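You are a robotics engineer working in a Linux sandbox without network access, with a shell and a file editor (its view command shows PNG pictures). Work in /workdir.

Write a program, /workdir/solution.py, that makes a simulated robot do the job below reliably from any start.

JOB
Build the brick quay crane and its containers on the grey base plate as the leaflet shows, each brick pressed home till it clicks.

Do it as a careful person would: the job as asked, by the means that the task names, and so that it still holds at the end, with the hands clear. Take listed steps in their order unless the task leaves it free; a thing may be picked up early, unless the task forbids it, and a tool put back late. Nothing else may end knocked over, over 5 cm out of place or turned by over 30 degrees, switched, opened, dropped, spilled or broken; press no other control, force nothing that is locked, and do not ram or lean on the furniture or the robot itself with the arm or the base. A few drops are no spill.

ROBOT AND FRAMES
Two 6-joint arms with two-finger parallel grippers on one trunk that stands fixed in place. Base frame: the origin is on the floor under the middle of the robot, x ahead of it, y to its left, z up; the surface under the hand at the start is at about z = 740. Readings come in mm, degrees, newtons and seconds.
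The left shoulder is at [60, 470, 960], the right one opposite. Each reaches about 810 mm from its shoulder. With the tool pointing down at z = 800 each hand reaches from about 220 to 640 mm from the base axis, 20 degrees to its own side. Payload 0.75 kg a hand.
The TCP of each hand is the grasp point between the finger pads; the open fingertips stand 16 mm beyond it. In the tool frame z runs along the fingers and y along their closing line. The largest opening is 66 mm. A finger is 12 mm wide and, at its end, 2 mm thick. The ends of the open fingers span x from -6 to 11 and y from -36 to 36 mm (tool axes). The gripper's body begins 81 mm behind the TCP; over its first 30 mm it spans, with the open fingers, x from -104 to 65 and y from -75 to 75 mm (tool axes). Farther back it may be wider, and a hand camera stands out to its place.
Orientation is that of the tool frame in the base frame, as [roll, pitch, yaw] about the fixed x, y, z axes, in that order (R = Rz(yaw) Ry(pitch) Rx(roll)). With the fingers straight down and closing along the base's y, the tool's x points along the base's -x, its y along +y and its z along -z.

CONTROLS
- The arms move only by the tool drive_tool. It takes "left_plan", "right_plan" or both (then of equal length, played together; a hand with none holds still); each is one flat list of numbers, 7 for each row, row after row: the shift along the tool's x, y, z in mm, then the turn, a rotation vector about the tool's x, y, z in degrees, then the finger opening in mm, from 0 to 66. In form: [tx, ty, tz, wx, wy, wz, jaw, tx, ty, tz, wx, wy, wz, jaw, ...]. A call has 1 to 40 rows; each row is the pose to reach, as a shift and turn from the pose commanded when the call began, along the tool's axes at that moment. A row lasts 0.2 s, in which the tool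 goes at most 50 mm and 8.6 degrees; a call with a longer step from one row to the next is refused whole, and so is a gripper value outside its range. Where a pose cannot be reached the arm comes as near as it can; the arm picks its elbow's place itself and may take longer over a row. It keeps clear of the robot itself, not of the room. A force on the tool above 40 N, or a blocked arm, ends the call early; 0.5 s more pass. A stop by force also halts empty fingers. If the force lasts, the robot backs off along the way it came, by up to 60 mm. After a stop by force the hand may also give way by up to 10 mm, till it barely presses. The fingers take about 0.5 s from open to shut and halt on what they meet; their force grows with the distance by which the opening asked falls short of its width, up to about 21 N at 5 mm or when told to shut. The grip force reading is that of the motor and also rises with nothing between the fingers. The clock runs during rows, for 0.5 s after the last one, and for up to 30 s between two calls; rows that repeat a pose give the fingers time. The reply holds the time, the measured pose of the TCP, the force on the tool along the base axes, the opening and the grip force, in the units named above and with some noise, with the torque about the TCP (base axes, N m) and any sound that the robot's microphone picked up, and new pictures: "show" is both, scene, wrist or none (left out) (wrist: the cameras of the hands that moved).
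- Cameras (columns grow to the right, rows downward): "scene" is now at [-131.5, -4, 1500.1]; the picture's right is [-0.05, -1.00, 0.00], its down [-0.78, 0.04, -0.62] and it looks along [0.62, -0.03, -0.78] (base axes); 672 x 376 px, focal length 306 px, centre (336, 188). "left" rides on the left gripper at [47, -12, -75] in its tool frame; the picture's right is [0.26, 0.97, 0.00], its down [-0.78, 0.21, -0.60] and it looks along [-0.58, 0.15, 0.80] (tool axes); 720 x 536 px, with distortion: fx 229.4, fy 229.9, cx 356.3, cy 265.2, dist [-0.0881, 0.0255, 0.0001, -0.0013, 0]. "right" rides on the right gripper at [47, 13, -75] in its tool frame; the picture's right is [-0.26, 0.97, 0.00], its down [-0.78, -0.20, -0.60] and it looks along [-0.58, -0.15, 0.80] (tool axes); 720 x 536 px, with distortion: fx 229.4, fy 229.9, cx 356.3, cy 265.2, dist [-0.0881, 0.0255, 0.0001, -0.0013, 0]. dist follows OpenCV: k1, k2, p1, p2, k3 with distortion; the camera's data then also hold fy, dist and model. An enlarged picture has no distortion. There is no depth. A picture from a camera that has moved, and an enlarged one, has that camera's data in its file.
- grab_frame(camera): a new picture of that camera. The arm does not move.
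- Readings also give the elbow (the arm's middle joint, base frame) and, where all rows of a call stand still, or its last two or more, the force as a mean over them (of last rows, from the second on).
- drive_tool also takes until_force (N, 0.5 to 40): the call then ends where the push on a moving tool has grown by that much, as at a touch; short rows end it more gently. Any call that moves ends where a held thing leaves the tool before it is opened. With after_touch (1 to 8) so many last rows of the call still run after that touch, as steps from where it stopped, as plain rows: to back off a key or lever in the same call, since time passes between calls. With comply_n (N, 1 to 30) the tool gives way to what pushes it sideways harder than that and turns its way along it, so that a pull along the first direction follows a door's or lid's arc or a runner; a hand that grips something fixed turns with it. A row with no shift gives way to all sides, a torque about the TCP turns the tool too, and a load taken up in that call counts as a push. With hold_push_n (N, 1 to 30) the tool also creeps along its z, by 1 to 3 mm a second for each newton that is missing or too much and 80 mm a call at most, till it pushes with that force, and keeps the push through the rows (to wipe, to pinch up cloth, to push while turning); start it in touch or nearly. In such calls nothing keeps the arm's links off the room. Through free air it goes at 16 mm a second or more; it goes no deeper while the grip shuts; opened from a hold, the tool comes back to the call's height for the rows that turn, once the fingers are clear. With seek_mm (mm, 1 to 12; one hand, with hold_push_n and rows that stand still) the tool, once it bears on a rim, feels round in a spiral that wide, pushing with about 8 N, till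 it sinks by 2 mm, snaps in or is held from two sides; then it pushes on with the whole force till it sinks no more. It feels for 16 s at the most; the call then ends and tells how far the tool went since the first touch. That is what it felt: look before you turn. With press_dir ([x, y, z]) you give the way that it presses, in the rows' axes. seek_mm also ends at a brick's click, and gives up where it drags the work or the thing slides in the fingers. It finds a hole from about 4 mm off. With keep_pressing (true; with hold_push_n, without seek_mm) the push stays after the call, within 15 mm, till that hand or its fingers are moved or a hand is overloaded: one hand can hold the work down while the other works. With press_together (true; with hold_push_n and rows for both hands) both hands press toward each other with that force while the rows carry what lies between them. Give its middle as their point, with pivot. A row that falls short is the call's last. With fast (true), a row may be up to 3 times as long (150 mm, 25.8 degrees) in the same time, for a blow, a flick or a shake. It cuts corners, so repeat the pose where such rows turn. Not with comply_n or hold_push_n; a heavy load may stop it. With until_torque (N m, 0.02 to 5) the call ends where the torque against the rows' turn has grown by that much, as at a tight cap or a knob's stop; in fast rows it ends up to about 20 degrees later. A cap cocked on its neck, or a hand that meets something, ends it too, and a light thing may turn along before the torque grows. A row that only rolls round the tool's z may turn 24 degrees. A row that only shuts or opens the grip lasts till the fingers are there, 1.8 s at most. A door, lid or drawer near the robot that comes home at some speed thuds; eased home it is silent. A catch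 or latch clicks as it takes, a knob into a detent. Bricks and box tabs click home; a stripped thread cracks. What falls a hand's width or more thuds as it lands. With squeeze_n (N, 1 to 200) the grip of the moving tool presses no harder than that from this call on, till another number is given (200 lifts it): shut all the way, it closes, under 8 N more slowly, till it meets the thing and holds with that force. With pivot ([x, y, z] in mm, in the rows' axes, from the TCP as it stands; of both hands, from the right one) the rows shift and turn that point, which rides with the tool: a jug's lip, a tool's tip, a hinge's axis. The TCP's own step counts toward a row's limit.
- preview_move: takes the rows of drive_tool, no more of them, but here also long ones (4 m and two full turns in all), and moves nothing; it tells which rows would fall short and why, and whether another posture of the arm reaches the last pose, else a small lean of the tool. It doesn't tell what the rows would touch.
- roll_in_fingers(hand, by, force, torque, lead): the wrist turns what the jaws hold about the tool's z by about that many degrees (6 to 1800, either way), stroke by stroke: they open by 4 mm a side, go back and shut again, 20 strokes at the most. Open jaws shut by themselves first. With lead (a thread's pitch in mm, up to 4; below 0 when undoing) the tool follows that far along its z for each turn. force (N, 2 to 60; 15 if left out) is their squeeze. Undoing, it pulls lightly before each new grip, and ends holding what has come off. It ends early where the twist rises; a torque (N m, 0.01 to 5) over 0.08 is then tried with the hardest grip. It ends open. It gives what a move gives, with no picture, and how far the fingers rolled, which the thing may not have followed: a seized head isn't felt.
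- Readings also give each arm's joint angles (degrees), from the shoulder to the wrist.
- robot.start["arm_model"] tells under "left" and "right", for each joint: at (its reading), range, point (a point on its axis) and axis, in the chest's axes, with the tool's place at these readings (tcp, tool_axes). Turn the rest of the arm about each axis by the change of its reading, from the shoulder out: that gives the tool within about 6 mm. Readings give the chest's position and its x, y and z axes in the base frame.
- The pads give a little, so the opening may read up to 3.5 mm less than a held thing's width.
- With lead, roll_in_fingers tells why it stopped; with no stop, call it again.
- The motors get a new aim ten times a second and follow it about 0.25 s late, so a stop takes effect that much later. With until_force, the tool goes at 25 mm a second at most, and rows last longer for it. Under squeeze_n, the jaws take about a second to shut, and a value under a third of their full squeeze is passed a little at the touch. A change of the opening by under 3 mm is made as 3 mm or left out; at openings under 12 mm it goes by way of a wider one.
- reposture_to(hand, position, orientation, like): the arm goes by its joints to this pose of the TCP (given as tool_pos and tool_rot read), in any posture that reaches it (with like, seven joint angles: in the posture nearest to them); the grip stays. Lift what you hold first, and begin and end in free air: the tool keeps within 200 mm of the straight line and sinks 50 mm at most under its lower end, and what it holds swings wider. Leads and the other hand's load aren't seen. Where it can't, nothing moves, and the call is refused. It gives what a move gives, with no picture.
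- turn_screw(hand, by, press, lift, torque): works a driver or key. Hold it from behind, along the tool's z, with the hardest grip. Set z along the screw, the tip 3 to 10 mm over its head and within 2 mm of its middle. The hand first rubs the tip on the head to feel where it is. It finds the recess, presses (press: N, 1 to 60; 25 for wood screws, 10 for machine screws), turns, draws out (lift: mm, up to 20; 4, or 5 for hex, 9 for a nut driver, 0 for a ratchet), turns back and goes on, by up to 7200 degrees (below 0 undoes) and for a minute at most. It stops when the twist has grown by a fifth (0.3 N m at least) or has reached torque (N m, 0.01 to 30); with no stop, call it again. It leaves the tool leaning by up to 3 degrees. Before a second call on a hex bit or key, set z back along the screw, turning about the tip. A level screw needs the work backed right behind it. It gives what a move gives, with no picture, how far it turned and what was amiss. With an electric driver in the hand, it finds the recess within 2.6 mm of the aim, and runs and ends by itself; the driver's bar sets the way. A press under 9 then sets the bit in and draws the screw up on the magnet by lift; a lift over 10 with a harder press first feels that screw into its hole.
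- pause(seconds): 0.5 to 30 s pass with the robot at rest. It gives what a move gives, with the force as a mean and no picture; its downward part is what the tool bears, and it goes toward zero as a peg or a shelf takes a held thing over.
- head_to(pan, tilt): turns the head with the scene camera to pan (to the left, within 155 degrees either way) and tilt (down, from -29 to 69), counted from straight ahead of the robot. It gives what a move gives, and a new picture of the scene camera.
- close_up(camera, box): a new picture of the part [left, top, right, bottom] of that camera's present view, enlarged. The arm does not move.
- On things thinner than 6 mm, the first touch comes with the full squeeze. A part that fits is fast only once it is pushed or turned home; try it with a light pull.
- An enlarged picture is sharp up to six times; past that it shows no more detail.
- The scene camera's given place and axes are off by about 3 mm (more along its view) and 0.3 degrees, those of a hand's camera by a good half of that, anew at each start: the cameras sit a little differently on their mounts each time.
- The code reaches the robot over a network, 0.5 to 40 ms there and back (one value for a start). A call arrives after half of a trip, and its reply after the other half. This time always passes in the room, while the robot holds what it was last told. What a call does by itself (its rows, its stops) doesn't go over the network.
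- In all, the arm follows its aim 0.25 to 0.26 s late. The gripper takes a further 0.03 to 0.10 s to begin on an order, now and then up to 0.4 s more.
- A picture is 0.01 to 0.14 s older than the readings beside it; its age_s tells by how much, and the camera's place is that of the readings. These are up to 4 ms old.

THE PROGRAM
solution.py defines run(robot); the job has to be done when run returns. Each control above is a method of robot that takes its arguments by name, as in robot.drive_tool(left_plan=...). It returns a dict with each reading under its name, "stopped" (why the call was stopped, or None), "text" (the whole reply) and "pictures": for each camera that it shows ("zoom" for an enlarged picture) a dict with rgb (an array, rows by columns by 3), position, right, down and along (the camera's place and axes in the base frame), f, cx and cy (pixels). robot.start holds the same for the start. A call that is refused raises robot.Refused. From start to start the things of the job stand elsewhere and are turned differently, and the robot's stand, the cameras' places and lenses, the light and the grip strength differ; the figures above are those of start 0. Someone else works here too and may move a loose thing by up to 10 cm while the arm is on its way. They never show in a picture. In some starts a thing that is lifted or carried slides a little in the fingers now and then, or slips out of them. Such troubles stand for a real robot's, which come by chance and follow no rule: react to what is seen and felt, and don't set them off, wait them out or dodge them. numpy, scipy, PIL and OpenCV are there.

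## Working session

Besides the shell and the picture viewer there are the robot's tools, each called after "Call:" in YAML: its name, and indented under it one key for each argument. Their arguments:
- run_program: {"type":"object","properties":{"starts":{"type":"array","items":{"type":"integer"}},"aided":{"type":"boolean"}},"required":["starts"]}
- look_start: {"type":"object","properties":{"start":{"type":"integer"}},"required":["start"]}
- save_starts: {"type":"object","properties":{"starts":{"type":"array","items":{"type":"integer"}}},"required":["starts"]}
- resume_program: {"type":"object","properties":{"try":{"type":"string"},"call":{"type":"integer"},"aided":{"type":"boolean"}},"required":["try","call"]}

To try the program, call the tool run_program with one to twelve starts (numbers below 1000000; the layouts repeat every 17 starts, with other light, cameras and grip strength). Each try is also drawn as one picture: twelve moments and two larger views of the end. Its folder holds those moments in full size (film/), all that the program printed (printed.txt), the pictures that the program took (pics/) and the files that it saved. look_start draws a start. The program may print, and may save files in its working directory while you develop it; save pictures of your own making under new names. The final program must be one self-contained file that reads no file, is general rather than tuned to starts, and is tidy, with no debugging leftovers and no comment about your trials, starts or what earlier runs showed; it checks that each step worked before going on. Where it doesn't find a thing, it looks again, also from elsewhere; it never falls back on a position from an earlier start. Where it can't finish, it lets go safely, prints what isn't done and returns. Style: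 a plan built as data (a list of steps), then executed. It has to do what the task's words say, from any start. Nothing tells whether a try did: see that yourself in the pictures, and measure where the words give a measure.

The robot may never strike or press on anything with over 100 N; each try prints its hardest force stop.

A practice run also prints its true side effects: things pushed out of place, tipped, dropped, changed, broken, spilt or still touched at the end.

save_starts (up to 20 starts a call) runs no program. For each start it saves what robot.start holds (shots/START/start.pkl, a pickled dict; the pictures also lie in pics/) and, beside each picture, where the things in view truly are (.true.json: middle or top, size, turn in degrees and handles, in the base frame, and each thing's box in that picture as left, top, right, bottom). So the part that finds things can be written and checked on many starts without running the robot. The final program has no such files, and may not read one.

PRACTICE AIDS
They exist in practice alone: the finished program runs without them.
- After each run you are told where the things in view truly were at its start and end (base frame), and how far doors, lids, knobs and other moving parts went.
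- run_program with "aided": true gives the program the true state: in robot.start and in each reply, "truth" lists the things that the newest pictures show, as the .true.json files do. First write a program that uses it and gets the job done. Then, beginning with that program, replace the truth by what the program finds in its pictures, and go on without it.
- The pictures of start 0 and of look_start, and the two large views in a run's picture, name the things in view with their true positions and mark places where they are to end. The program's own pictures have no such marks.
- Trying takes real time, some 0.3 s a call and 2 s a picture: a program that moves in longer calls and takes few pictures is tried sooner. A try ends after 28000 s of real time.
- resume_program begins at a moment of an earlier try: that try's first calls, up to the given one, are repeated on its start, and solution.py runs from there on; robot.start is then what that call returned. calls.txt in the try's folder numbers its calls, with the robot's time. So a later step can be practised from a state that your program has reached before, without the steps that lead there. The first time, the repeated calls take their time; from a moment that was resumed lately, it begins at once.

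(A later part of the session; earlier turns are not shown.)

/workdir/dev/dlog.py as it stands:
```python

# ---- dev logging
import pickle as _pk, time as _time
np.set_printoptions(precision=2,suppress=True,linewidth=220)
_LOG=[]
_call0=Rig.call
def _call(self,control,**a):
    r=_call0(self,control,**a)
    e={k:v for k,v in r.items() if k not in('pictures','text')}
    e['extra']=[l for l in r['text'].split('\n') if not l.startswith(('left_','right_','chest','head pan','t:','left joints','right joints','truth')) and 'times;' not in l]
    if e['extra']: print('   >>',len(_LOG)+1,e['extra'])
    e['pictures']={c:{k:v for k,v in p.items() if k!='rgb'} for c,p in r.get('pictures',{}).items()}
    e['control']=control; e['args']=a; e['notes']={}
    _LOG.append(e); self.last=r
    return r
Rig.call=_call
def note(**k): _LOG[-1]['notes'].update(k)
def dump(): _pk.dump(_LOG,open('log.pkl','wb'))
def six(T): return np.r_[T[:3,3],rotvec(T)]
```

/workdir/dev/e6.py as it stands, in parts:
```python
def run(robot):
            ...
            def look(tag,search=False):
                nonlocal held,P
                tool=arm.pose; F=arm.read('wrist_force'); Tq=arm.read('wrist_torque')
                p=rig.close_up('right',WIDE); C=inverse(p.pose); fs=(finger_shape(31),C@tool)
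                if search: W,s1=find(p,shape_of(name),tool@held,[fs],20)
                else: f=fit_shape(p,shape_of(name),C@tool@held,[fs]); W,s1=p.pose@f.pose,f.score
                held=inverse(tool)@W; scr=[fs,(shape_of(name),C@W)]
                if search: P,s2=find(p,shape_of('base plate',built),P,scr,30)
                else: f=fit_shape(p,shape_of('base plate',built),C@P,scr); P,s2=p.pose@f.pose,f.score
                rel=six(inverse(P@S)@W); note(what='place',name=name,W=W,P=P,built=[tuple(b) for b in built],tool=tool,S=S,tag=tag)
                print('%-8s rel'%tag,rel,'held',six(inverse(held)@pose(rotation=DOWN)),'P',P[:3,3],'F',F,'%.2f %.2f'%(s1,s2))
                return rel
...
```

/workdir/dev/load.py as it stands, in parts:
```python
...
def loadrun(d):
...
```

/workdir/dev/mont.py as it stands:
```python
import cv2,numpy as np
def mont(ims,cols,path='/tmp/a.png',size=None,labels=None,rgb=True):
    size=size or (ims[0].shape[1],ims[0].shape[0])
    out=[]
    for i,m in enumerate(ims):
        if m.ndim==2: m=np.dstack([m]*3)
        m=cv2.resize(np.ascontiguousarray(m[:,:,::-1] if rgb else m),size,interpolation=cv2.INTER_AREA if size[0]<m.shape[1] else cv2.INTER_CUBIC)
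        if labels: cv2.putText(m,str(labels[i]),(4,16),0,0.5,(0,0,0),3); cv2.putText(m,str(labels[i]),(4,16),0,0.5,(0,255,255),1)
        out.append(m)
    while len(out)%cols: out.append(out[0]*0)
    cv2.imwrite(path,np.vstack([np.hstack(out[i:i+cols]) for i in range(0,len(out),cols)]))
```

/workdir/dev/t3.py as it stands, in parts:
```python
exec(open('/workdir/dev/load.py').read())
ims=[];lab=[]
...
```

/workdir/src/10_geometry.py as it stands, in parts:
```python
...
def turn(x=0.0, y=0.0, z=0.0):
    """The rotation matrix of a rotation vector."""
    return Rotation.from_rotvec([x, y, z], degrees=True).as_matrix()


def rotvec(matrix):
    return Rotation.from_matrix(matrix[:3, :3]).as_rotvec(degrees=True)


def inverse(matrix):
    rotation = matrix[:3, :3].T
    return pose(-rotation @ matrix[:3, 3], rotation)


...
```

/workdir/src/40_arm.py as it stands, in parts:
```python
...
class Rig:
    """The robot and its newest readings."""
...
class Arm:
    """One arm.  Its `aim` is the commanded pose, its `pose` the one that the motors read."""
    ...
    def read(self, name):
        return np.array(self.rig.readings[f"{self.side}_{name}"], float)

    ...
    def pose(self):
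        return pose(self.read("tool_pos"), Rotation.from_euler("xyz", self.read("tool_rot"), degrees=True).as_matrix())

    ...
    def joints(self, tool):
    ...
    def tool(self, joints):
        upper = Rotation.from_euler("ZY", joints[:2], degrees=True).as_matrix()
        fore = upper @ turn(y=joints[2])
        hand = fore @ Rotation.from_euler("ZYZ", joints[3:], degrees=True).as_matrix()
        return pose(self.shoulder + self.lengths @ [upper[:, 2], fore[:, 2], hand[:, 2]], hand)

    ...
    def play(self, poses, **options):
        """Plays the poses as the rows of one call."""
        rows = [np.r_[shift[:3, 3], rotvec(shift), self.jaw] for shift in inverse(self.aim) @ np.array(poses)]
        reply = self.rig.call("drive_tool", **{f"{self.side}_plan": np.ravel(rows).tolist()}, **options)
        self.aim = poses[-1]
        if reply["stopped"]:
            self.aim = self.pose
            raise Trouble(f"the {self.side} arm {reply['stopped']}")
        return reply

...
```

Call:
run_program:
  starts: [0,14]
  aided: true

```text
start 0: the program ran to its end; ended at 153 s after 151 calls; force stops 4, the hardest at 40 N; side effects: none; picture: runs/010_start0/film.png
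truly, at the start (base frame, mm): grey base plate middle [414.0, -85.0, 745.0], turned 83.0 degrees; red two-by-four brick middle [579.0, -135.0, 752.0], turned -77.0 degrees; blue two-by-four brick middle [482.0, -277.0, 752.0], turned 54.0 degrees; black round brick middle [531.0, -177.0, 752.0], turned 23.0 degrees; black two-by-two brick middle [655.0, 137.0, 752.0], turned -104.0 degrees; black two-by-two brick middle [471.0, -374.0, 752.0], turned 148.0 degrees; green two-by-four brick middle [392.0, 388.0, 752.0], turned 113.0 degrees; white two-by-three brick middle [362.0, 62.0, 752.0], turned 87.0 degrees; yellow two-by-two brick middle [498.0, 221.0, 752.0], turned -7.0 degrees; yellow two-by-two brick middle [316.0, -56.0, 752.0], turned -11.0 degrees; yellow two-by-two brick middle [570.0, -225.0, 752.0], turned -77.0 degrees; yellow two-by-two brick middle [366.0, -236.0, 752.0], turned 3.0 degrees; yellow two-by-ten building plate middle [374.0, 222.0, 745.0], turned -21.0 degrees; blue two-by-two brick middle [302.0, -243.0, 752.0], turned 19.0 degrees; red two-by-two brick middle [405.0, 141.0, 752.0], turned -156.0 degrees; clear blue two-by-two brick middle [561.0, -309.0, 752.0], turned -47.0 degrees
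truly, at the end (base frame, mm): grey base plate middle [441.0, -70.0, 745.0], turned 85.0 degrees; red two-by-four brick middle [579.0, -135.0, 752.0], turned -77.0 degrees; blue two-by-four brick middle [482.0, -277.0, 752.0], turned 54.0 degrees; black round brick middle [531.0, -177.0, 752.0], turned 23.0 degrees; black two-by-two brick middle [655.0, 137.0, 752.0], turned -104.0 degrees; black two-by-two brick middle [471.0, -374.0, 752.0], turned 148.0 degrees; green two-by-four brick middle [392.0, 388.0, 752.0], turned 113.0 degrees; white two-by-three brick middle [362.0, 62.0, 752.0], turned 87.0 degrees; yellow two-by-two brick middle [498.0, 221.0, 752.0], turned -7.0 degrees; yellow two-by-two brick middle [316.0, -56.0, 752.0], turned -11.0 degrees; yellow two-by-two brick middle [570.0, -225.0, 752.0], turned -77.0 degrees; yellow two-by-two brick middle [387.0, -167.0, 757.0], turned -8.0 degrees; yellow two-by-ten building plate middle [374.0, 222.0, 745.0], turned -21.0 degrees; blue two-by-two brick middle [466.0, -152.0, 758.0], turned -5.0 degrees; red two-by-two brick middle [405.0, 141.0, 752.0], turned -156.0 degrees; clear blue two-by-two brick middle [561.0, -309.0, 752.0], turned -47.0 degrees
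t arm stopped in row 3 (right hand): the force on the tool passed its limit at 40 N (the readings are from after the stop); the commanded pose is now the measured one
stop     rel [-11.19   4.4    3.68   1.96  14.44   0.61] held [ -0.38   0.2   14.75  -0.58 -14.76  -1.08] P [425.69 -68.23 742.42] F [4.8 5.  1.7] 0.27 0.07
   >> 131 ['stops so far: 3, the hardest at 40 N']
back     rel [-4.81 -7.83 44.56  2.77  2.78  1.9 ] held [  0.59  -0.17  13.28  -2.56 -12.58  -2.61] P [425.97 -68.15 746.77] F [ 5.3  5.7 -6.3] 0.27 0.12
offset [-0.  0.] reach 452.80964584746533
   >> 133 ['stops so far: 3, the hardest at 40 N']
   >> 134 ['stops so far: 3, the hardest at 40 N']
desc     rel [-1.31 -2.19 13.95 -1.85  3.34 -1.05] held [  0.13   0.5   14.18  -0.17 -13.18  -1.54] P [427.27 -68.69 742.95] F [-8.8 -7.7 13.5] 0.26 0.09
   >> 136 ['stops so far: 3, the hardest at 40 N']
   >> 137 ['stops so far: 3, the hardest at 40 N']
desc     rel [-3.95  0.93 11.6   1.37  1.53  0.25] held [  0.2    0.32  14.17  -0.25 -13.83  -1.7 ] P [426.73 -69.2  742.83] F [-8.6 -7.  19.8] 0.25 0.08
   >> 139 ['stops so far: 3, the hardest at 40 N']
   >> 140 ['stops so far: 3, the hardest at 40 N']
desc     rel [-3.53  0.09 14.34 -0.89 -1.19 -0.57] held [  1.36   0.59  13.65   0.4  -15.35  -1.29] P [427.27 -69.1  746.13] F [-11.7 -10.6  25.9] 0.25 0.08
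   >> 142 ['stops so far: 3, the hardest at 40 N']
   >> 143 ['stops so far: 3, the hardest at 40 N']
desc     rel [-6.83  0.87 15.26  0.42  0.49  0.01] held [  2.11   0.9   12.98   1.08 -16.74  -1.07] P [428.37 -69.21 747.  ] F [-13.5 -10.8  33.3] 0.27 0.08
   >> 145 ['stops so far: 4, the hardest at 40 N', 'stopped in row 4 (right hand): the force on the tool passed its limit at 40 N (the readings are from after the stop); the commanded pose is now the measured one']
the right arm stopped in row 4 (right hand): the force on the tool passed its limit at 40 N (the readings are from after the stop); the commanded pose is now the measured one
stop     rel [-7.89  0.89 14.43  2.55  0.88  0.69] held [  2.41   0.5   12.68   0.98 -16.9   -1.11] P [429.6  -69.24 746.89] F [2.4 1.6 2.8] 0.27 0.09
   >> 147 ['stops so far: 4, the hardest at 40 N']
back     rel [ 1.38 -4.23 17.8   1.18  0.42  0.9 ] held [  4.55   0.31  11.52   1.27 -19.47  -1.52] P [428.86 -69.62 748.27] F [ 7.8  6.6 -6.8] 0.27 0.09
   >> 149 ['stops so far: 4, the hardest at 40 N']
   >> 150 ['stops so far: 4, the hardest at 40 N']
   >> 151 ['stops so far: 4, the hardest at 40 N']

start 14: the program ran to its end; ended at 121 s after 125 calls; force stops 4, the hardest at 40 N; side effects: none; picture: runs/010_start14/film.png
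truly, at the start (base frame, mm): grey base plate middle [446.0, -224.0, 745.0], turned 92.0 degrees; red two-by-four brick middle [628.0, -478.0, 752.0], turned 62.0 degrees; blue two-by-four brick middle [357.0, -230.0, 752.0], turned -89.0 degrees; black round brick middle [599.0, 93.0, 752.0], turned 145.0 degrees; black two-by-two brick middle [545.0, -100.0, 752.0], turned 107.0 degrees; black two-by-two brick middle [468.0, -480.0, 752.0], turned -132.0 degrees; green two-by-four brick middle [356.0, 42.0, 752.0], turned 83.0 degrees; white two-by-three brick middle [411.0, 120.0, 752.0], turned 56.0 degrees; yellow two-by-two brick middle [457.0, 213.0, 752.0], turned 44.0 degrees; yellow two-by-two brick middle [559.0, -457.0, 752.0], turned -41.0 degrees; yellow two-by-two brick middle [537.0, -323.0, 752.0], turned -77.0 degrees; yellow two-by-two brick middle [604.0, -285.0, 752.0], turned 142.0 degrees; yellow two-by-ten building plate middle [472.0, 44.0, 745.0], turned -92.0 degrees; blue two-by-two brick middle [386.0, -515.0, 752.0], turned -150.0 degrees; red two-by-two brick middle [545.0, 11.0, 752.0], turned -1.0 degrees; clear blue two-by-two brick middle [493.0, -555.0, 752.0], turned 130.0 degrees
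truly, at the end (base frame, mm): grey base plate middle [465.0, -217.0, 745.0], turned 91.0 degrees; red two-by-four brick middle [628.0, -478.0, 752.0], turned 62.0 degrees; blue two-by-four brick middle [357.0, -230.0, 752.0], turned -89.0 degrees; black round brick middle [599.0, 93.0, 752.0], turned 145.0 degrees; black two-by-two brick middle [545.0, -100.0, 752.0], turned 107.0 degrees; black two-by-two brick middle [468.0, -480.0, 752.0], turned -132.0 degrees; green two-by-four brick middle [356.0, 42.0, 752.0], turned 83.0 degrees; white two-by-three brick middle [411.0, 120.0, 752.0], turned 56.0 degrees; yellow two-by-two brick middle [457.0, 213.0, 752.0], turned 44.0 degrees; yellow two-by-two brick middle [559.0, -457.0, 752.0], turned -41.0 degrees; yellow two-by-two brick middle [537.0, -323.0, 752.0], turned -77.0 degrees; yellow two-by-two brick middle [604.0, -285.0, 752.0], turned 142.0 degrees; yellow two-by-ten building plate middle [472.0, 44.0, 745.0], turned -92.0 degrees; blue two-by-two brick middle [484.0, -315.0, 760.0], turned -57.0 degrees; red two-by-two brick middle [545.0, 11.0, 752.0], turned -1.0 degrees; clear blue two-by-two brick middle [493.0, -555.0, 752.0], turned 130.0 degrees
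rel [0.43 1.1  8.18 0.48 0.17 0.25] held [ 5.98 -0.1  17.16  1.74 -0.    0.01] P [ 461.45 -223.07  742.05] F [2.9 1.2 4.4] 0.68 0.81
   >> 104 ['stops so far: 3, the hardest at 40 N']
   >> 105 ['stops so far: 3, the hardest at 40 N']
desc     rel [ 1.64 -3.1   4.99 -0.82 -0.26 -0.5 ] held [ 6.01  0.17 17.37  1.98  0.04  0.1 ] P [ 461.61 -223.22  741.88] F [-4.4 -2.5  3.6] 0.71 0.79
   >> 107 ['stops so far: 3, the hardest at 40 N']
d=2      rel [ 1.47 -2.61  3.81 -0.76 -0.25 -0.39] held [ 5.93  0.15 17.38  2.02 -0.    0.13] P [ 461.72 -223.2   742.  ] F [-2.8 -0.6  4. ] 0.71 0.78
   >> 109 ['stops so far: 3, the hardest at 40 N']
d=4      rel [ 1.34 -2.37  3.72 -0.74 -0.18 -0.31] held [ 5.94  0.23 17.23  2.16  0.04  0.13] P [ 461.81 -223.21  742.12] F [-6.4 -1.6  8.5] 0.71 0.79
   >> 111 ['stops so far: 3, the hardest at 40 N']
d=6      rel [ 1.35 -2.45  3.62 -0.61 -0.09 -0.47] held [ 5.82  0.41 17.22  2.26  0.04  0.25] P [ 462.62 -222.96  742.08] F [-5.7 -2.4 10.9] 0.70 0.79
   >> 113 ['stops so far: 3, the hardest at 40 N']
d=9      rel [ 1.32 -2.32  3.55 -0.37  0.16 -0.19] held [ 5.84  0.22 17.34  2.11 -0.23  0.13] P [ 463.18 -222.91  741.96] F [-11.   -5.   16.6] 0.70 0.79
   >> 115 ['stops so far: 3, the hardest at 40 N']
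d=13     rel [ 1.3  -2.24  3.46  0.03  0.86 -0.12] held [ 5.74  0.07 17.07  2.06 -0.85  0.01] P [ 463.75 -222.55  742.03] F [-12.1  -5.2  20.8] 0.68 0.79
   >> 117 ['stops so far: 3, the hardest at 40 N']
d=19     rel [-0.66  1.16 -0.12  0.55  2.67 -0.06] held [ 5.66 -0.06 17.3   2.01 -0.98 -0.11] P [ 464.07 -223.3   743.54] F [-15.2  -5.5  27.3] 0.72 0.12
   >> 119 ['stops so far: 4, the hardest at 40 N', 'stopped in row 7 (right hand): the force on the tool passed its limit at 40 N (the readings are from after the stop); the commanded pose is now the measured one']
the right arm stopped in row 7 (right hand): the force on the tool passed its limit at 40 N (the readings are from after the stop); the commanded pose is now the measured one
stop     rel [-1.98  4.76  3.02  1.08  0.06  0.01] held [ 5.43  0.26 17.16  1.89 -0.95 -0.04] P [ 464.34 -222.41  744.27] F [0.9 0.8 1. ] 0.70 0.15
   >> 121 ['stops so far: 4, the hardest at 40 N']
back     rel [ 1.51 -8.27 28.25 -2.47 -3.25  1.07] held [ 5.56  0.43 17.39  1.8  -0.68 -0.08] P [ 464.01 -222.74  744.94] F [ 5.8  3.2 -6.7] 0.72 0.14
   >> 123 ['stops so far: 4, the hardest at 40 N']
   >> 124 ['stops so far: 4, the hardest at 40 N']
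   >> 125 ['stops so far: 4, the hardest at 40 N']
```

```bash
cd /workdir && sed -i "s/'right joints','truth'))/'right joints','truth','stops so far'))/" dev/dlog.py && grep -v "^   >> [0-9]* \['stops so far: [0-9]*, the hardest at 40 N'\]" runs/010_start14/printed.txt | cut -c1-190 | head -56
```

```text
picked blue 2x2 gap 30.8 [ 4.81 -2.12 18.45 -0.47 -0.31 -0.3 ]
hover    rel [-9.26  1.51 48.2   2.99  0.77  3.24] held [ 5.86  0.6  18.26 -0.7   0.09 -0.02] P [ 447.03 -228.28  742.34] F [2.7 0.2 4.5] 0.72 0.82
offset [-1.5  -0.11] reach 453.02949545550473
desc     rel [-3.33 -4.54  9.82  0.45  0.22  0.05] held [ 6.42  0.69 18.08 -1.21  0.11 -0.21] P [ 448.87 -227.72  742.21] F [-3.  -0.3  3.2] 0.69 0.80
desc     rel [-1.17 -0.29  6.65 -1.08  0.26 -0.33] held [ 5.9   0.68 18.11 -0.34 -0.09  0.17] P [ 449.25 -227.61  742.61] F [-0.3  0.5  3.2] 0.70 0.81
desc     rel [-1.69  0.92  8.14  0.32  0.    0.26] held [ 6.12  0.42 18.48 -0.35 -0.03  0.1 ] P [ 449.34 -227.44  742.22] F [3.5 2.  4.5] 0.70 0.81
desc     rel [-1.41  0.49  8.53  0.42 -0.06 -0.04] held [ 6.16  0.47 18.05 -0.43 -0.05  0.19] P [ 449.37 -227.64  742.44] F [2.1 1.7 3.9] 0.69 0.81
d=2      rel [-1.34  0.25  5.88  0.22 -0.05  0.02] held [ 6.13  0.66 18.22 -0.37 -0.05  0.15] P [ 449.4  -227.66  742.3 ] F [1.6 1.5 4.7] 0.71 0.80
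d=4      rel [-1.47  0.48  4.7   0.14  0.06 -0.1 ] held [ 6.05  0.57 18.15 -0.2  -0.12  0.25] P [ 449.39 -227.64  742.31] F [1.5 1.  3.9] 0.68 0.80
d=6      rel [-1.32  0.12  3.61  0.31  0.01 -0.04] held [ 6.08  0.59 18.18 -0.34  0.03  0.2 ] P [ 449.39 -227.67  742.36] F [-0.9 -0.2  7.1] 0.69 0.80
d=9      rel [-1.34  0.15  3.63  0.42  0.01  0.09] held [ 6.09  0.5  18.29 -0.42  0.03  0.06] P [ 449.54 -227.69  742.24] F [-8.  -2.4 12.1] 0.70 0.81
d=13     rel [-1.34  0.12  3.61  0.27  0.03 -0.06] held [ 6.1   0.65 18.35 -0.17 -0.01  0.18] P [ 449.65 -227.67  742.22] F [-6.5 -1.8 19.8] 0.70 0.80
d=19     rel [-1.38  0.21  3.47  0.51 -0.44 -0.12] held [ 6.35  0.82 17.9  -0.02  0.67  0.19] P [ 451.1  -226.91  742.25] F [-11.1  -3.7  27.6] 0.70 0.79
   >> 35 ['stops so far: 1, the hardest at 40 N', 'stopped in row 6 (right hand): the force on the tool passed its limit at 40 N (the readings are from after the stop); the commanded pose is
the right arm stopped in row 6 (right hand): the force on the tool passed its limit at 40 N (the readings are from after the stop); the commanded pose is now the measured one
stop     rel [-1.43  0.44  3.57  0.99 -0.46 -0.11] held [ 6.21  0.34 17.6   0.09  0.83  0.14] P [ 453.69 -226.06  742.22] F [ 2.2  1.1 -0.2] 0.69 0.80
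back     rel [ 4.66 -9.67 31.96 -1.5  -3.05 -0.6 ] held [ 6.32  0.46 17.88  0.29  1.28  0.06] P [ 451.95 -226.55  742.6 ] F [ 9.1  4.5 -7.5] 0.70 0.26
offset [ 0.95 -0.31] reach 457.68505247389317
desc     rel [ 3.2   1.61 10.4   0.57  1.1   0.6 ] held [ 6.17  0.3  17.67 -0.03  0.88  0.13] P [ 452.06 -225.96  742.39] F [2.2 1.  4.6] 0.68 0.80
desc     rel [ 1.56 -3.9   4.72 -1.21 -0.24  0.23] held [ 6.09  0.45 17.96  0.5   0.85  0.21] P [ 452.43 -226.42  742.27] F [-2.8 -1.5  3.9] 0.71 0.78
desc     rel [-0.07  2.52  9.57  0.93  0.18 -0.22] held [ 6.27  0.49 17.75 -0.08  0.9   0.04] P [ 451.98 -225.98  742.36] F [2.7 1.  4.3] 0.68 0.81
desc     rel [ 1.81 -2.63  5.58 -0.94 -0.15  0.14] held [ 6.26  0.22 18.11  0.53  0.85  0.2 ] P [ 452.54 -226.24  742.32] F [-1.1 -0.2  4.1] 0.69 0.80
d=2      rel [ 1.85 -2.75  4.28 -1.08 -0.12  0.18] held [ 6.13  0.54 17.93  0.59  0.81  0.25] P [ 452.35 -226.1   742.21] F [-2.4 -0.5  3.9] 0.70 0.79
d=4      rel [ 1.63 -2.16  3.75 -0.98 -0.1   0.3 ] held [ 6.19  0.41 18.01  0.68  0.89  0.23] P [ 452.5  -226.15  742.37] F [-3.7 -0.7  6. ] 0.70 0.79
d=6      rel [ 1.57 -1.95  3.77 -0.57 -0.1   0.33] held [ 6.27  0.52 17.86  0.49  0.97  0.21] P [ 452.99 -225.95  742.16] F [-5.8 -2.3 11.1] 0.71 0.80
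d=9      rel [ 1.55 -1.99  3.65 -0.39  0.04  0.18] held [ 6.05  0.64 17.54  0.51  0.9   0.27] P [ 453.66 -225.86  742.45] F [-5.5 -2.5 13.8] 0.71 0.80
d=13     rel [ 1.51 -1.9   3.52 -0.03  0.49  0.33] held [ 6.4   0.54 18.07  0.48  0.5   0.12] P [ 454.51 -225.35  742.07] F [-10.4  -3.1  19.6] 0.71 0.80
d=19     rel [ 1.47 -1.84  3.53  0.55  1.04  0.27] held [ 6.06  0.33 17.91  0.5   0.13  0.19] P [ 456.7  -225.    742.11] F [-10.5  -3.6  27.6] 0.72 0.79
   >> 63 ['stops so far: 2, the hardest at 40 N', 'stopped in row 6 (right hand): the force on the tool passed its limit at 40 N (the readings are from after the stop); the commanded pose is
the right arm stopped in row 6 (right hand): the force on the tool passed its limit at 40 N (the readings are from after the stop); the commanded pose is now the measured one
stop     rel [ 1.01  0.16  7.86  2.3   0.98 -0.03] held [ 5.88  0.35 17.78  0.76  0.08  0.14] P [ 457.06 -224.08  739.19] F [0.9 0.5 1.6] 0.71 0.27
back     rel [  5.61 -12.64  28.68  -1.89  -0.13   0.75] held [ 5.9   0.39 17.5   0.33  0.38 -0.  ] P [ 457.3  -225.6   741.87] F [ 7.6  2.4 -7.5] 0.74 0.79
offset [0.31 0.39] reach 457.8688954608657
desc     rel [ 1.94 -0.48  9.24 -0.    0.26 -0.2 ] held [ 6.15  0.29 17.71  0.19  0.13  0.16] P [ 458.04 -224.5   742.29] F [-5.2 -2.1  3.3] 0.68 0.80
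desc     rel [-0.64  1.66  9.03  0.2   0.25  0.02] held [ 6.48  0.38 17.55  0.37  0.1   0.14] P [ 457.72 -224.15  742.42] F [-0.1  0.6  4.9] 0.69 0.80
desc     rel [ 0.73  0.71  7.23  0.09 -0.04  0.16] held [ 5.94  0.34 17.8   0.26  0.11  0.2 ] P [ 457.98 -224.64  742.21] F [2.7 2.3 3. ] 0.68 0.81
desc     rel [ 0.95  1.05  7.27 -0.02  0.04 -0.16] held [ 6.24  0.47 17.88  0.53  0.06  0.24] P [ 457.96 -224.38  742.19] F [2.9 0.8 4.7] 0.67 0.80
d=2      rel [ 1.18  0.47  5.51  0.16 -0.02 -0.12] held [ 5.94  0.12 17.28  0.27  0.08  0.19] P [ 458.33 -224.57  742.55] F [1.1 0.2 3.5] 0.67 0.80
d=4      rel [ 1.1   0.66  3.78  0.09 -0.   -0.14] held [ 5.97  0.45 17.91  0.45  0.07  0.21] P [ 458.04 -224.47  742.18] F [0.8 0.9 4.8] 0.67 0.80
d=6      rel [ 1.03  0.86  3.73  0.22  0.08 -0.07] held [ 6.01  0.42 18.06  0.34  0.02  0.23] P [ 458.16 -224.48  742.05] F [-9.6 -3.1  7.7] 0.69 0.80
d=9      rel [1.01 0.9  3.71 0.28 0.11 0.14] held [ 5.96  0.32 17.81  0.33 -0.02  0.2 ] P [ 458.29 -224.55  742.34] F [-7.1 -1.7 12.9] 0.70 0.80
d=13     rel [0.95 0.97 3.7  0.37 0.48 0.35] held [ 5.93  0.56 17.64  0.32 -0.3   0.1 ] P [ 458.3  -224.7   742.38] F [-9.8 -3.2 18.7] 0.69 0.80
d=19     rel [1.05 0.9  3.57 0.28 0.56 0.18] held [ 5.89  0.32 17.68  0.91 -0.19  0.06] P [ 460.31 -223.78  741.99] F [-14.2  -5.3  28.4] 0.69 0.79
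   >> 91 ['stops so far: 3, the hardest at 40 N', 'stopped in row 6 (right hand): the force on the tool passed its limit at 40 N (the readings are from after the stop); the commanded pose is
the right arm stopped in row 6 (right hand): the force on the tool passed its limit at 40 N (the readings are from after the stop); the commanded pose is now the measured one
stop     rel [ 0.89  2.54  6.97  0.84  1.18 -0.47] held [ 6.11  0.28 17.04  2.15  0.02  0.13] P [ 460.52 -222.72  738.72] F [0.4 0.2 2.3] 0.70 0.29
back     rel [  5.87 -10.31  26.7   -3.88  -0.74   0.3 ] held [ 5.86  0.27 17.44  1.79  0.27  0.01] P [ 460.76 -223.83  741.43] F [-0.2 -0.2 -9.1] 0.73 0.64
offset [ 0. -0.] reach 464.75733174068694
desc     rel [-1.63  0.71 11.47  0.6   0.05 -0.21] held [ 6.23  0.24 17.17  1.62  0.02 -0.03] P [ 461.1  -223.04  742.17] F [3.1 1.8 4.3] 0.68 0.79
desc     rel [ 0.48 -1.63  7.1  -0.43 -0.28  0.05] held [ 5.82  0.21 17.25  2.13  0.03  0.08] P [ 461.66 -223.31  742.19] F [1.  0.8 3.4] 0.68 0.79
desc     rel [0.43 1.1  8.18 0.48 0.17 0.25] held [ 5.98 -0.1  17.16  1.74 -0.    0.01] P [ 461.45 -223.07  742.05] F [2.9 1.2 4.4] 0.68 0.81
desc     rel [ 1.64 -3.1   4.99 -0.82 -0.26 -0.5 ] held [ 6.01  0.17 17.37  1.98  0.04  0.1 ] P [ 461.61 -223.22  741.88] F [-4.4 -2.5  3.6] 0.71 0.79
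d=2      rel [ 1.47 -2.61  3.81 -0.76 -0.25 -0.39] held [ 5.93  0.15 17.38  2.02 -0.    0.13] P [ 461.72 -223.2   742.  ] F [-2.8 -0.6  4. ] 0.71 0.78
d=4      rel [ 1.34 -2.37  3.72 -0.74 -0.18 -0.31] held [ 5.94  0.23 17.23  2.16  0.04  0.13] P [ 461.81 -223.21  742.12] F [-6.4 -1.6  8.5] 0.71 0.79
d=6      rel [ 1.35 -2.45  3.62 -0.61 -0.09 -0.47] held [ 5.82  0.41 17.22  2.26  0.04  0.25] P [ 462.62 -222.96  742.08] F [-5.7 -2.4 10.9] 0.70 0.79
d=9      rel [ 1.32 -2.32  3.55 -0.37  0.16 -0.19] held [ 5.84  0.22 17.34  2.11 -0.23  0.13] P [ 463.18 -222.91  741.96] F [-11.   -5.   16.6] 0.70 0.79
```

```bash
cd /workdir && grep -v "^   >> [0-9]* \['stops so far: [0-9]*, the hardest at 40 N'\]" runs/010_start0/printed.txt | cut -c1-190 | head -50
```

```text
picked blue 2x2 gap 30.6 [ 1.23  0.52 21.41  0.11 -0.01 -0.09]
hover    rel [-0.58  3.31 48.18  0.31 -0.07 -0.42] held [ 0.19  0.72 21.63 -0.06 -0.07  0.12] P [411.99 -81.05 744.55] F [2.3 2.  4.4] 0.68 0.71
offset [-1.5  -0.11] reach 483.13841358293735
desc     rel [-2.28 -1.23 10.15 -0.27  0.62 -0.13] held [ 0.33  0.74 21.11  0.01 -0.45 -0.06] P [412.   -81.79 744.79] F [1.9 0.2 4. ] 0.66 0.69
desc     rel [-1.5   0.27  5.43 -0.01  0.24  0.11] held [ 0.45  0.97 21.17  0.07 -0.43  0.07] P [411.74 -81.81 744.23] F [-3.  -1.6  2. ] 0.64 0.69
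desc     rel [-1.44 -0.52  8.52 -0.1  -0.03 -0.41] held [ 0.25  0.6  21.02  0.07 -0.56  0.01] P [412.07 -81.66 744.73] F [-0.5 -0.3  4.1] 0.64 0.69
desc     rel [-1.71 -0.11  7.66  0.38 -0.27  0.43] held [ 0.27  0.67 21.3  -0.11 -0.45 -0.05] P [412.22 -81.92 744.55] F [0.  0.4 4.1] 0.65 0.69
d=2      rel [-1.53  0.45  6.42  0.28 -0.07  0.24] held [ 0.4   0.82 21.02  0.11 -0.57  0.1 ] P [411.73 -81.74 744.66] F [1.4 0.6 4.1] 0.65 0.69
d=4      rel [-0.72  0.05  3.65 -0.06 -0.29  0.18] held [ 0.53  1.03 21.3   0.25 -0.5   0.13] P [411.67 -81.51 744.74] F [-2.5 -1.8  3.4] 0.65 0.69
d=6      rel [-0.04 -0.23  2.8   0.18 -0.19 -0.12] held [ 0.53  1.01 20.86  0.18 -0.39  0.13] P [412.31 -80.38 744.9 ] F [0.5 0.5 5.5] 0.64 0.68
d=9      rel [-0.07 -0.24  2.38  0.23 -0.08 -0.15] held [ 0.14  0.77 21.38  0.24 -0.38  0.11] P [413.08 -80.4  744.59] F [-1.  -0.7 10.3] 0.65 0.68
d=13     rel [ 0.08 -0.26 -0.23  0.25 -0.16 -0.22] held [ 0.4   0.78 21.1   0.35 -0.2   0.18] P [413.51 -79.76 744.69] F [-2.3 -0.1 11.3] 0.63 0.68
   >> 32 ['heard: click']
d=19     rel [ 0.07 -0.24 -0.48 -0.58  0.09 -0.06] held [ 0.23  0.68 20.89  1.48 -0.16 -0.1 ] P [414.39 -79.18 744.67] F [-4.  -3.2 18.2] 0.64 0.68
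 angles: [39.2, 40.9, 0.0, 85.3, -0.4, 52.7, 135.7]
right_elbow: [247.1, -317.1, 1148.2]
right joints allow a turn about the tool's z of: [40.0, -310.0]
chest position: [-0.3, 0.2, 960.2]
chest axes: [[1.0, 0.0, 0.0003], [0.0, 1.0, 0.0], [-0.0003, 0.0, 1.0]]
head pan, tilt: [-3.1, 51.5]
heard: click ['stopped', 'text', 't', 'chest position', 'chest axes', 'head pan, tilt', 'heard', 'truth', 'pictures']
picked yellow 2x2 gap 30.6 [ 1.07  0.32 20.77  0.14  0.44  0.4 ]
hover    rel [ 0.45  3.03 51.02  0.63  0.47  0.64] held [ 0.2   0.91 20.58  0.03  0.88  0.12] P [413.45 -77.33 744.58] F [1.5 1.2 3.9] 0.63 0.72
offset [ 0.95 -0.31] reach 440.4664279209025
desc     rel [-3.67 -1.5  12.44  0.15  0.41 -0.44] held [ 0.82  0.44 19.85 -0.19  0.33  0.16] P [414.05 -77.66 744.7 ] F [0.  1.5 4.9] 0.64 0.66
desc     rel [ 1.51 -0.68  5.89 -0.16 -0.04 -0.06] held [ 0.47  0.57 19.74 -0.39  0.48 -0.1 ] P [413.68 -77.78 744.76] F [1.8 2.3 4. ] 0.63 0.65
desc     rel [ 1.   -0.11  7.81  0.28  0.18 -0.  ] held [ 0.68  0.57 19.98 -0.25  0.33  0.14] P [413.8  -77.88 744.54] F [1.3 1.5 4. ] 0.63 0.66
d=2      rel [ 1.11 -0.23  6.48  0.25  0.19 -0.05] held [ 0.81  0.88 19.92 -0.22  0.41  0.19] P [413.74 -77.82 744.73] F [2.2 0.9 4.1] 0.62 0.65
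d=4      rel [ 1.57  0.38  4.38  0.23  0.13 -0.03] held [ 0.98  0.81 19.66 -0.22  0.38  0.16] P [413.68 -77.88 744.79] F [1.  1.7 5.3] 0.62 0.65
d=6      rel [ 1.44  0.4   3.98  0.15  0.17 -0.05] held [ 0.98  0.87 19.78 -0.13  0.46  0.18] P [413.73 -77.88 744.74] F [-0.6  0.1  7.3] 0.63 0.66
d=9      rel [1.34 0.55 3.99 0.39 0.3  0.03] held [ 0.71  0.73 20.17 -0.2   0.45  0.11] P [414.19 -77.52 744.42] F [-3.2 -3.2 12.7] 0.63 0.65
d=13     rel [ 1.3   0.52  3.54  0.41  1.69 -0.09] held [ 0.56  0.72 19.82 -0.22 -0.86  0.2 ] P [414.64 -77.11 744.36] F [-7.6 -7.4 20.3] 0.65 0.66
d=19     rel [1.25 0.54 3.59 0.49 1.67 0.04] held [ 0.25  0.5  18.23  0.06 -0.41  0.01] P [416.04 -76.04 744.28] F [-8.1 -7.4 25.2] 0.64 0.66
d=27     rel [-1.94  2.48  5.17  2.21 -1.22  0.41] held [ 0.15  0.51 17.67  0.16  0.01  0.1 ] P [417.   -75.53 746.48] F [-12.5 -13.5  35.5] 0.62 0.10
   >> 69 ['stops so far: 1, the hardest at 40 N', 'stopped in row 3 (right hand): the force on the tool passed its limit at 40 N (the readings are from after the stop); the commanded pose is
the right arm stopped in row 3 (right hand): the force on the tool passed its limit at 40 N (the readings are from after the stop); the commanded pose is now the measured one
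stop     rel [-3.38  1.99  3.54  4.81 -1.57  0.04] held [ 0.31  0.69 17.44  0.17  0.13  0.02] P [416.66 -75.97 747.57] F [-0.4  0.2  2.4] 0.62 0.09
back     rel [  7.57 -11.77  30.77   6.24  -6.63   0.31] held [ 0.29  1.03 17.79 -0.05  0.43 -0.26] P [417.61 -76.01 747.17] F [ 3.6  3.2 -7. ] 0.65 0.13
offset [0.31 0.39] reach 440.7623823826354
desc     rel [ 5.57 -1.77  9.3  -1.71  1.19  0.23] held [ 0.13  0.72 18.04 -0.11  0.11 -0.09] P [418.73 -74.7  743.88] F [-0.1 -0.2  2.5] 0.57 0.16
desc     rel [ 1.73  1.96  7.09 -1.5   2.63  1.03] held [ 0.13  0.74 17.84 -0.12  0.16 -0.17] P [418.93 -74.06 742.38] F [-2.3 -1.3  3.7] 0.58 0.23
desc     rel [-0.23  1.09  7.86 -3.57  0.79 -1.09] held [ 0.39  0.87 17.8  -0.35  0.3  -0.11] P [418.75 -73.06 744.82] F [0.5 1.4 4.1] 0.62 0.64
desc     rel [ 0.2   0.55  7.52 -0.19  0.29 -0.28] held [ 0.51  0.7  17.51 -0.26  0.21 -0.1 ] P [418.39 -72.99 744.68] F [1.4 0.6 5. ] 0.64 0.65
d=2      rel [ 0.62  1.05  4.43 -0.29  0.2  -0.34] held [ 0.64  0.53 17.55 -0.18  0.27 -0.03] P [418.52 -73.06 744.67] F [1.  1.4 3.7] 0.63 0.65
d=4      rel [ 0.05  1.2   3.61 -0.3   0.38 -0.4 ] held [ 0.31  0.91 17.74 -0.12  0.11  0.04] P [418.32 -73.45 744.82] F [0.6 0.3 6.3] 0.62 0.65
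d=6      rel [ 0.01  1.24  3.67 -0.26  0.35 -0.31] held [ 0.44  0.84 17.81 -0.16  0.22  0.05] P [418.37 -73.37 744.72] F [-2.4 -1.7  9.9] 0.62 0.65
d=9      rel [-0.07  1.3   3.65 -0.15  0.45 -0.15] held [ 0.24  0.63 17.76 -0.13  0.27  0.05] P [418.86 -73.34 744.6 ] F [-4.9 -4.3 15.8] 0.62 0.65
d=13     rel [-0.11  1.31  3.62 -0.03  0.78 -0.12] held [ 0.17  0.7  17.53 -0.06  0.13 -0.01] P [419.58 -72.53 744.58] F [-8.  -7.4 21.8] 0.64 0.65
d=19     rel [-1.65  2.22  5.3   0.22  2.26 -0.  ] held [ 0.47  0.78 17.39  0.09  0.19 -0.01] P [420.78 -71.9  741.42] F [-8.6 -8.  28.8] 0.63 0.13
   >> 97 ['stops so far: 2, the hardest at 40 N', 'stopped in row 5 (right hand): the force on the tool passed its limit at 40 N (the readings are from after the stop); the commanded pose is
```

```bash
cd /workdir
cat > dev/jl.py <<'EOF'
exec(open('/workdir/dev/load.py').read())
class FakeRobot:
    def __init__(s,n): s.start=pickle.load(open('/workdir/shots/%d/start.pkl'%n,'rb'))
def replay(d,n,side='right'):
    """per drive call: aim, pose, joints cmd, joints read, wrench"""
    L=loadrun(d); rig=Rig(FakeRobot(n)); arm=Arm(rig,side); out=[]
    for e in L:
        if e['control']=='drive_tool' and side+'_plan' in e['args']:
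            r=np.array(e['args'][side+'_plan']).reshape(-1,7); rig.readings=e
            rows=[arm.aim@pose(x[:3],turn(*x[3:6])) for x in r]
            arm.aim=rows[-1] if not e['stopped'] else arm.pose
            out.append(dict(i=e['i'],aim=arm.aim,pose=arm.pose,qc=arm.joints(arm.aim),q=arm.joints(arm.pose),qr=np.array(e[side+'_joint angles']),F=np.r_[arm.read('wrist_force'),arm.read('wrist_torque')],stopped=e['stopped'],rows=rows,t=e['t'],notes=e['notes']))
    return arm,out
def jac(arm,q):
    T=arm.tool(q); J=[]
    for d in np.eye(6)*0.01:
        U=arm.tool(q+d); J.append(np.r_[(U[:3,3]-T[:3,3])/1000,np.radians(rotvec(U@inverse(T)))]/np.radians(0.01))
    return np.array(J).T
EOF
python3 -c "
exec(open('dev/jl.py').read())
for d,n in (('010_start0',0),('010_start14',14)):
    arm,O=replay(d,n)
    k=[i for i,o in enumerate(O) if o['stopped']][0]
    X=np.array([o['q']-o['qc'] for o in O[:k]]); Y=np.array([jac(arm,o['q']).T@o['F'] for o in O[:k]])
    for j in range(6):
        c=np.polyfit(np.radians(X[:,j]),Y[:,j],1); print(j,c,np.std(np.polyval(c,np.radians(X[:,j]))-Y[:,j]).round(3),np.std(Y[:,j]).round(3))
    if n==14:
        for a,o in zip(O,O[1:45]): print(o['i'],'dcmd',o['qc']-a['qc'],'dq',o['q']-a['q'],'lag',o['q']-o['qc'],'tau',jac(arm,o['q']).T@o['F'],'STOP' if o['stopped'] else '')
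"
```

```text
0 [18.78  0.06] 0.239 0.242
1 [185.45  -0.27] 0.882 3.077
2 [129.12  -0.07] 0.784 1.082
3 [22.94 -0.13] 0.123 0.141
4 [121.01  -0.41] 0.653 0.993
5 [ 5.72 -0.  ] 0.065 0.07
0 [26.44  0.06] 0.221 0.232
1 [172.26  -0.85] 1.342 2.952
2 [244.47   0.44] 1.151 1.876
3 [-1.15  0.05] 0.125 0.126
4 [81.34 -0.06] 1.207 1.329
5 [5.79 0.04] 0.06 0.071
2 dcmd [ -4.58  12.82  12.13   0.01 -25.05   9.72] dq [ -4.55  11.92  11.97   0.24 -25.13   9.53] lag [ 0.1  -0.13 -0.41  0.96  0.03 -0.8 ] tau [-0.26 -1.68 -1.75 -0.18 -0.22 -0.07] 
4 dcmd [-0.3   5.93  0.92 -0.04 -4.21  3.49] dq [-0.01  5.7   0.98  0.13 -4.    3.36] lag [ 0.39 -0.35 -0.35  1.12  0.24 -0.93] tau [ 0.05 -1.94 -1.62 -0.16 -0.08 -0.11] 
6 dcmd [-0.31  4.58 -0.35 -0.43 -4.18  0.26] dq [-0.37  4.78 -0.    0.14 -4.27 -0.22] lag [ 0.33 -0.16 -0.    1.7   0.15 -1.41] tau [ 0.37 -0.56  0.71 -0.05  0.76 -0.11] 
7 dcmd [ 0.  0. -0.  0.  0.  0.] dq [ 0.02  0.06 -0.02 -0.08  0.03  0.29] lag [ 0.36 -0.09 -0.02  1.61  0.18 -1.12] tau [-0.06  0.03  2.12  0.05  1.05  0.07] 
8 dcmd [  0.   -11.22  -1.59   0.11  12.81  -0.14] dq [ -0.02 -10.25  -0.92  -0.32  12.11   0.27] lag [ 0.33  0.88  0.65  1.19 -0.52 -0.7 ] tau [ 0.02  2.35  1.58  0.08 -0.2   0.03] 
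9 dcmd [ 29.99  19.82 -29.4    0.2    7.44 -35.82] dq [ 29.66  18.73 -30.76  -0.51   8.45 -35.29] lag [ 0.   -0.21 -0.71  0.48  0.49 -0.17] tau [-0.45 -2.14 -1.8  -0.01 -0.24  0.09] 
11 dcmd [-0.36  1.1  -1.31  1.94  3.29  4.03] dq [-0.12  0.85  0.04  1.71  2.29  3.72] lag [ 0.24 -0.47  0.64  0.25 -0.5  -0.48] tau [ 0.66  1.5   4.58  0.02  2.4  -0.07] 
12 dcmd [-0.6   4.06  0.65 -1.49 -4.72 -2.03] dq [-0.52  4.06 -0.2  -1.2  -3.97 -1.37] lag [ 0.32 -0.47 -0.21  0.54  0.25  0.17] tau [ 0.26 -0.63  0.69  0.25  0.87  0.09] 
14 dcmd [ 0.2  -2.97 -2.08  1.42  5.57  1.73] dq [ 0.01 -1.26 -1.7   1.07  5.63  1.2 ] lag [ 0.14  1.25  0.17  0.18  0.3  -0.36] tau [ 0.26  3.36  1.74 -0.08 -0.26 -0.07] 
15 dcmd [-0.6   4.03  0.6  -1.5  -4.66 -2.02] dq [-0.45  2.58 -0.16 -1.02 -4.36 -1.65] lag [ 0.28 -0.2  -0.6   0.66  0.6   0.02] tau [ 0.17 -1.19 -0.44  0.2   0.29  0.09] 
17 dcmd [ 0.92 -4.61  0.24  0.77  3.49  2.41] dq [ 0.42 -3.05  0.35  0.5   2.87  1.87] lag [-0.22  1.36 -0.49  0.39 -0.02 -0.53] tau [ 0.14  0.8  -3.27 -0.06 -2.77 -0.07] 
18 dcmd [-0.59  4.04  0.63 -1.54 -4.7  -1.95] dq [-0.11  2.32  0.68 -1.26 -4.43 -1.61] lag [ 0.26 -0.36 -0.44  0.68  0.24 -0.2 ] tau [ 0.22 -2.48 -2.27  0.23 -0.47  0.07] 
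20 dcmd [ 0.57 -3.97 -0.6   1.69  4.89  2.1 ] dq [ 0.18 -2.31 -0.08  1.24  4.71  1.91] lag [-0.12  1.31  0.08  0.23  0.06 -0.38] tau [-0.04  2.45  0.24 -0.23 -1.   -0.12] 
21 dcmd [-0.59  4.05  0.6  -1.54 -4.68 -1.96] dq [-0.19  2.22  0.2  -1.34 -4.71 -1.65] lag [ 0.28 -0.52 -0.33  0.42  0.03 -0.07] tau [ 0.36 -1.95 -1.59  0.12 -0.2   0.03] 
23 dcmd [ 0.    0.23  0.04 -0.   -0.27  0.  ] dq [-0.02  0.34 -0.03  0.05 -0.22 -0.05] lag [ 0.26 -0.41 -0.4   0.47  0.08 -0.12] tau [ 0.39 -2.19 -1.53  0.08 -0.06 -0.01] 
25 dcmd [ 0.    0.23  0.03 -0.   -0.27  0.  ] dq [ 0.04  0.12  0.05 -0.04 -0.27  0.06] lag [ 0.29 -0.52 -0.38  0.43  0.08 -0.06] tau [ 0.17 -1.81 -1.27  0.05 -0.03  0.02] 
27 dcmd [-0.    0.23  0.03 -0.   -0.27  0.  ] dq [-0.05  0.04  0.17  0.11 -0.25 -0.12] lag [ 0.25 -0.72 -0.24  0.54  0.1  -0.19] tau [ 0.04 -2.68 -0.87  0.01  0.58  0.02] 
29 dcmd [ 0.    0.35  0.04 -0.   -0.4   0.  ] dq [-0.    0.01 -0.03 -0.    0.01 -0.  ] lag [ 0.24 -1.06 -0.31  0.54  0.51 -0.19] tau [ 0.19 -3.73  0.73  0.1   1.91  0.06] 
31 dcmd [ 0.    0.48  0.05 -0.   -0.53  0.01] dq [ 0.   -0.01  0.01 -0.05 -0.1   0.03] lag [ 0.25 -1.54 -0.35  0.5   0.94 -0.17] tau [ 0.19 -7.14 -1.24  0.13  2.01  0.07] 
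33 dcmd [ 0.    0.72  0.06 -0.   -0.78  0.01] dq [-0.01  0.09 -0.08  0.05 -0.46 -0.04] lag [ 0.24 -2.17 -0.48  0.55  1.26 -0.22] tau [ 0.24 -9.75 -1.06  0.09  3.02 -0.05] 
35 dcmd [ 0.28 -2.08 -0.61  0.5   0.66 -0.26] dq [ 0.04  0.09 -0.12 -0.05 -0.6  -0.03] lag [0. 0. 0. 0. 0. 0.] tau [ 0.08 -0.65 -1.19  0.19 -0.76  0.04] STOP
37 dcmd [-0.28 -4.23 -0.25 -0.47  6.5   0.19] dq [-0.19 -3.5   0.07 -0.33  6.02  0.05] lag [ 0.09  0.73  0.32  0.14 -0.49 -0.14] tau [ 0.42  1.4  -2.4   0.3  -2.4   0.05] 
39 dcmd [-0.62 -0.21  0.39  3.94 -1.26 -1.21] dq [-0.55  0.01 -0.03  3.55 -0.18 -1.17] lag [ 0.15  0.95 -0.1  -0.24  0.59 -0.11] tau [ 0.07  1.74 -1.41 -0.05 -1.45 -0.03] 
40 dcmd [-0.59  4.09  0.6  -1.39 -4.68 -2.19] dq [-0.64  2.37  0.56 -0.95 -5.22 -1.91] lag [ 0.11 -0.77 -0.14  0.2   0.06  0.18] tau [-0.01 -2.21 -1.67  0.23 -0.15  0.11] 
42 dcmd [ 1.32 -3.47 -1.15  0.45  5.47  4.04] dq [ 0.99 -1.8  -0.31  0.24  5.28  3.49] lag [-0.23  0.9   0.7  -0.02 -0.12 -0.36] tau [-0.15  3.3   1.64 -0.24 -0.3  -0.08] 
43 dcmd [-0.59  4.12  0.53 -1.46 -4.61 -2.07] dq [-0.14  2.63 -0.07 -1.48 -4.21 -1.53] lag [ 0.22 -0.6   0.09 -0.03  0.27  0.18] tau [-0.27 -0.98  0.55 -0.01  0.84  0.08] 
45 dcmd [ 0.6  -4.6  -0.34  1.21  3.62  2.42] dq [ 0.08 -2.84 -0.1   1.25  3.6   1.79] lag [-0.3   1.16  0.32  0.    0.25 -0.45] tau [ 0.11  3.06  1.65 -0.17 -0.21 -0.08] 
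46 dcmd [-0.59  4.13  0.57 -1.48 -4.61 -2.03] dq [-0.1   2.34 -0.02 -1.32 -4.56 -1.19] lag [ 0.19 -0.63 -0.27  0.17  0.3   0.39] tau [-0.07 -2.2  -1.82  0.1  -0.27  0.07] 
48 dcmd [ 0.51 -3.89 -0.59  1.69  5.27  1.6 ] dq [ 0.18 -2.26  0.13  1.23  4.73  1.12] lag [-0.14  0.99  0.46 -0.3  -0.24 -0.09] tau [-0.02  2.54  0.46 -0.22 -0.83 -0.1 ] 
49 dcmd [-0.59  4.18  0.5  -1.49 -4.54 -2.02] dq [-0.23  2.62  0.03 -1.18 -3.97 -1.7 ] lag [ 0.21 -0.58 -0.01  0.01  0.33  0.23] tau [-0.   -1.37 -0.21  0.17  0.52  0.09] 
51 dcmd [ 0.    0.23  0.03  0.   -0.27 -0.01] dq [ 0.01  0.25 -0.1   0.04 -0.06 -0.12] lag [ 0.22 -0.56 -0.15  0.05  0.54  0.12] tau [ 0.05 -1.    0.38  0.18  0.81  0.11] 
53 dcmd [ 0.    0.23  0.03  0.   -0.27 -0.01] dq [-0.02  0.01  0.05  0.02 -0.28 -0.14] lag [ 0.2  -0.79 -0.13  0.07  0.53 -0.02] tau [ 0.21 -1.79  0.33  0.23  1.    0.07] 
55 dcmd [ 0.    0.24  0.03  0.   -0.26 -0.01] dq [-0.02  0.05 -0.01  0.02 -0.26 -0.14] lag [ 0.18 -0.97 -0.17  0.09  0.53 -0.15] tau [-0.09 -3.69  0.11  0.13  1.46  0.01] 
57 dcmd [ 0.    0.36  0.04  0.01 -0.4  -0.01] dq [-0.01  0.03 -0.02  0.03 -0.23 -0.03] lag [ 0.17 -1.29 -0.23  0.11  0.69 -0.17] tau [-0.17 -5.01 -0.63  0.07  1.38 -0.04] 
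59 dcmd [ 0.    0.48  0.04  0.01 -0.52 -0.01] dq [-0.02 -0.02  0.06 -0.02 -0.35 -0.11] lag [ 0.15 -1.8  -0.21  0.09  0.86 -0.27] tau [ 0.38 -6.56  0.12  0.25  2.53 -0.07] 
61 dcmd [ 0.    0.73  0.05  0.01 -0.78 -0.02] dq [-0.    0.    0.03 -0.03 -0.66 -0.09] lag [ 0.15 -2.53 -0.23  0.05  0.98 -0.35] tau [  0.13 -10.08  -1.51   0.17   2.68  -0.02] 
63 dcmd [ 0.18 -2.4  -0.45  0.1   0.3  -0.26] dq [ 0.03  0.13 -0.22  0.05 -0.67  0.09] lag [0. 0. 0. 0. 0. 0.] tau [ 0.   -1.11 -0.95  0.16 -0.39  0.07] STOP
65 dcmd [-0.19 -3.97 -0.32 -0.2   6.82  0.41] dq [-0.06 -3.15  0.04 -0.18  6.56  0.25] lag [ 0.12  0.82  0.36  0.02 -0.27 -0.17] tau [-0.21  1.75 -1.59  0.04 -1.96  0.04] 
67 dcmd [ 0.75  0.42 -1.7   0.94  0.45  2.93] dq [ 0.42 -0.07 -1.17  0.64  0.5   2.56] lag [-0.2   0.33  0.89 -0.28 -0.21 -0.54] tau [-0.    2.59  2.51 -0.25  0.56 -0.1 ] 
68 dcmd [-0.56  4.11  0.54 -1.59 -4.45 -1.94] dq [-0.26  3.24 -0.38 -1.19 -3.75 -1.31] lag [ 0.09 -0.54 -0.02  0.12  0.48  0.1 ] tau [-0.13 -0.39  1.5   0.02  1.23  0.05] 
70 dcmd [ 0.79 -3.71 -0.93  1.38  4.46  2.13] dq [ 0.49 -2.14 -0.26  1.18  3.96  1.66] lag [-0.2   1.02  0.64 -0.09 -0.02 -0.38] tau [-0.19  3.19  1.55 -0.23 -0.33 -0.06] 
71 dcmd [-0.54  4.17  0.43 -1.67 -4.34 -1.91] dq [-0.22  2.39 -0.13 -1.36 -4.18 -1.47] lag [ 0.12 -0.76  0.08  0.23  0.14  0.06] tau [ 0.18 -1.97 -0.87  0.23  0.31  0.09] 
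73 dcmd [ 0.53 -4.14 -0.17  1.55  4.27  2.03] dq [ 0.13 -2.32 -0.02  1.25  4.3   1.55] lag [-0.28  1.06  0.22 -0.08  0.17 -0.42] tau [-0.02  2.7   0.24 -0.14 -1.04 -0.05] 
74 dcmd [-0.51  4.23  0.35 -1.75 -4.26 -1.88] dq [-0.15  2.49  0.07 -1.51 -4.23 -1.6 ] lag [ 0.09 -0.68 -0.05  0.16  0.2  -0.14] tau [ 0.52 -1.71 -1.68  0.25 -0.35  0.04] 
```

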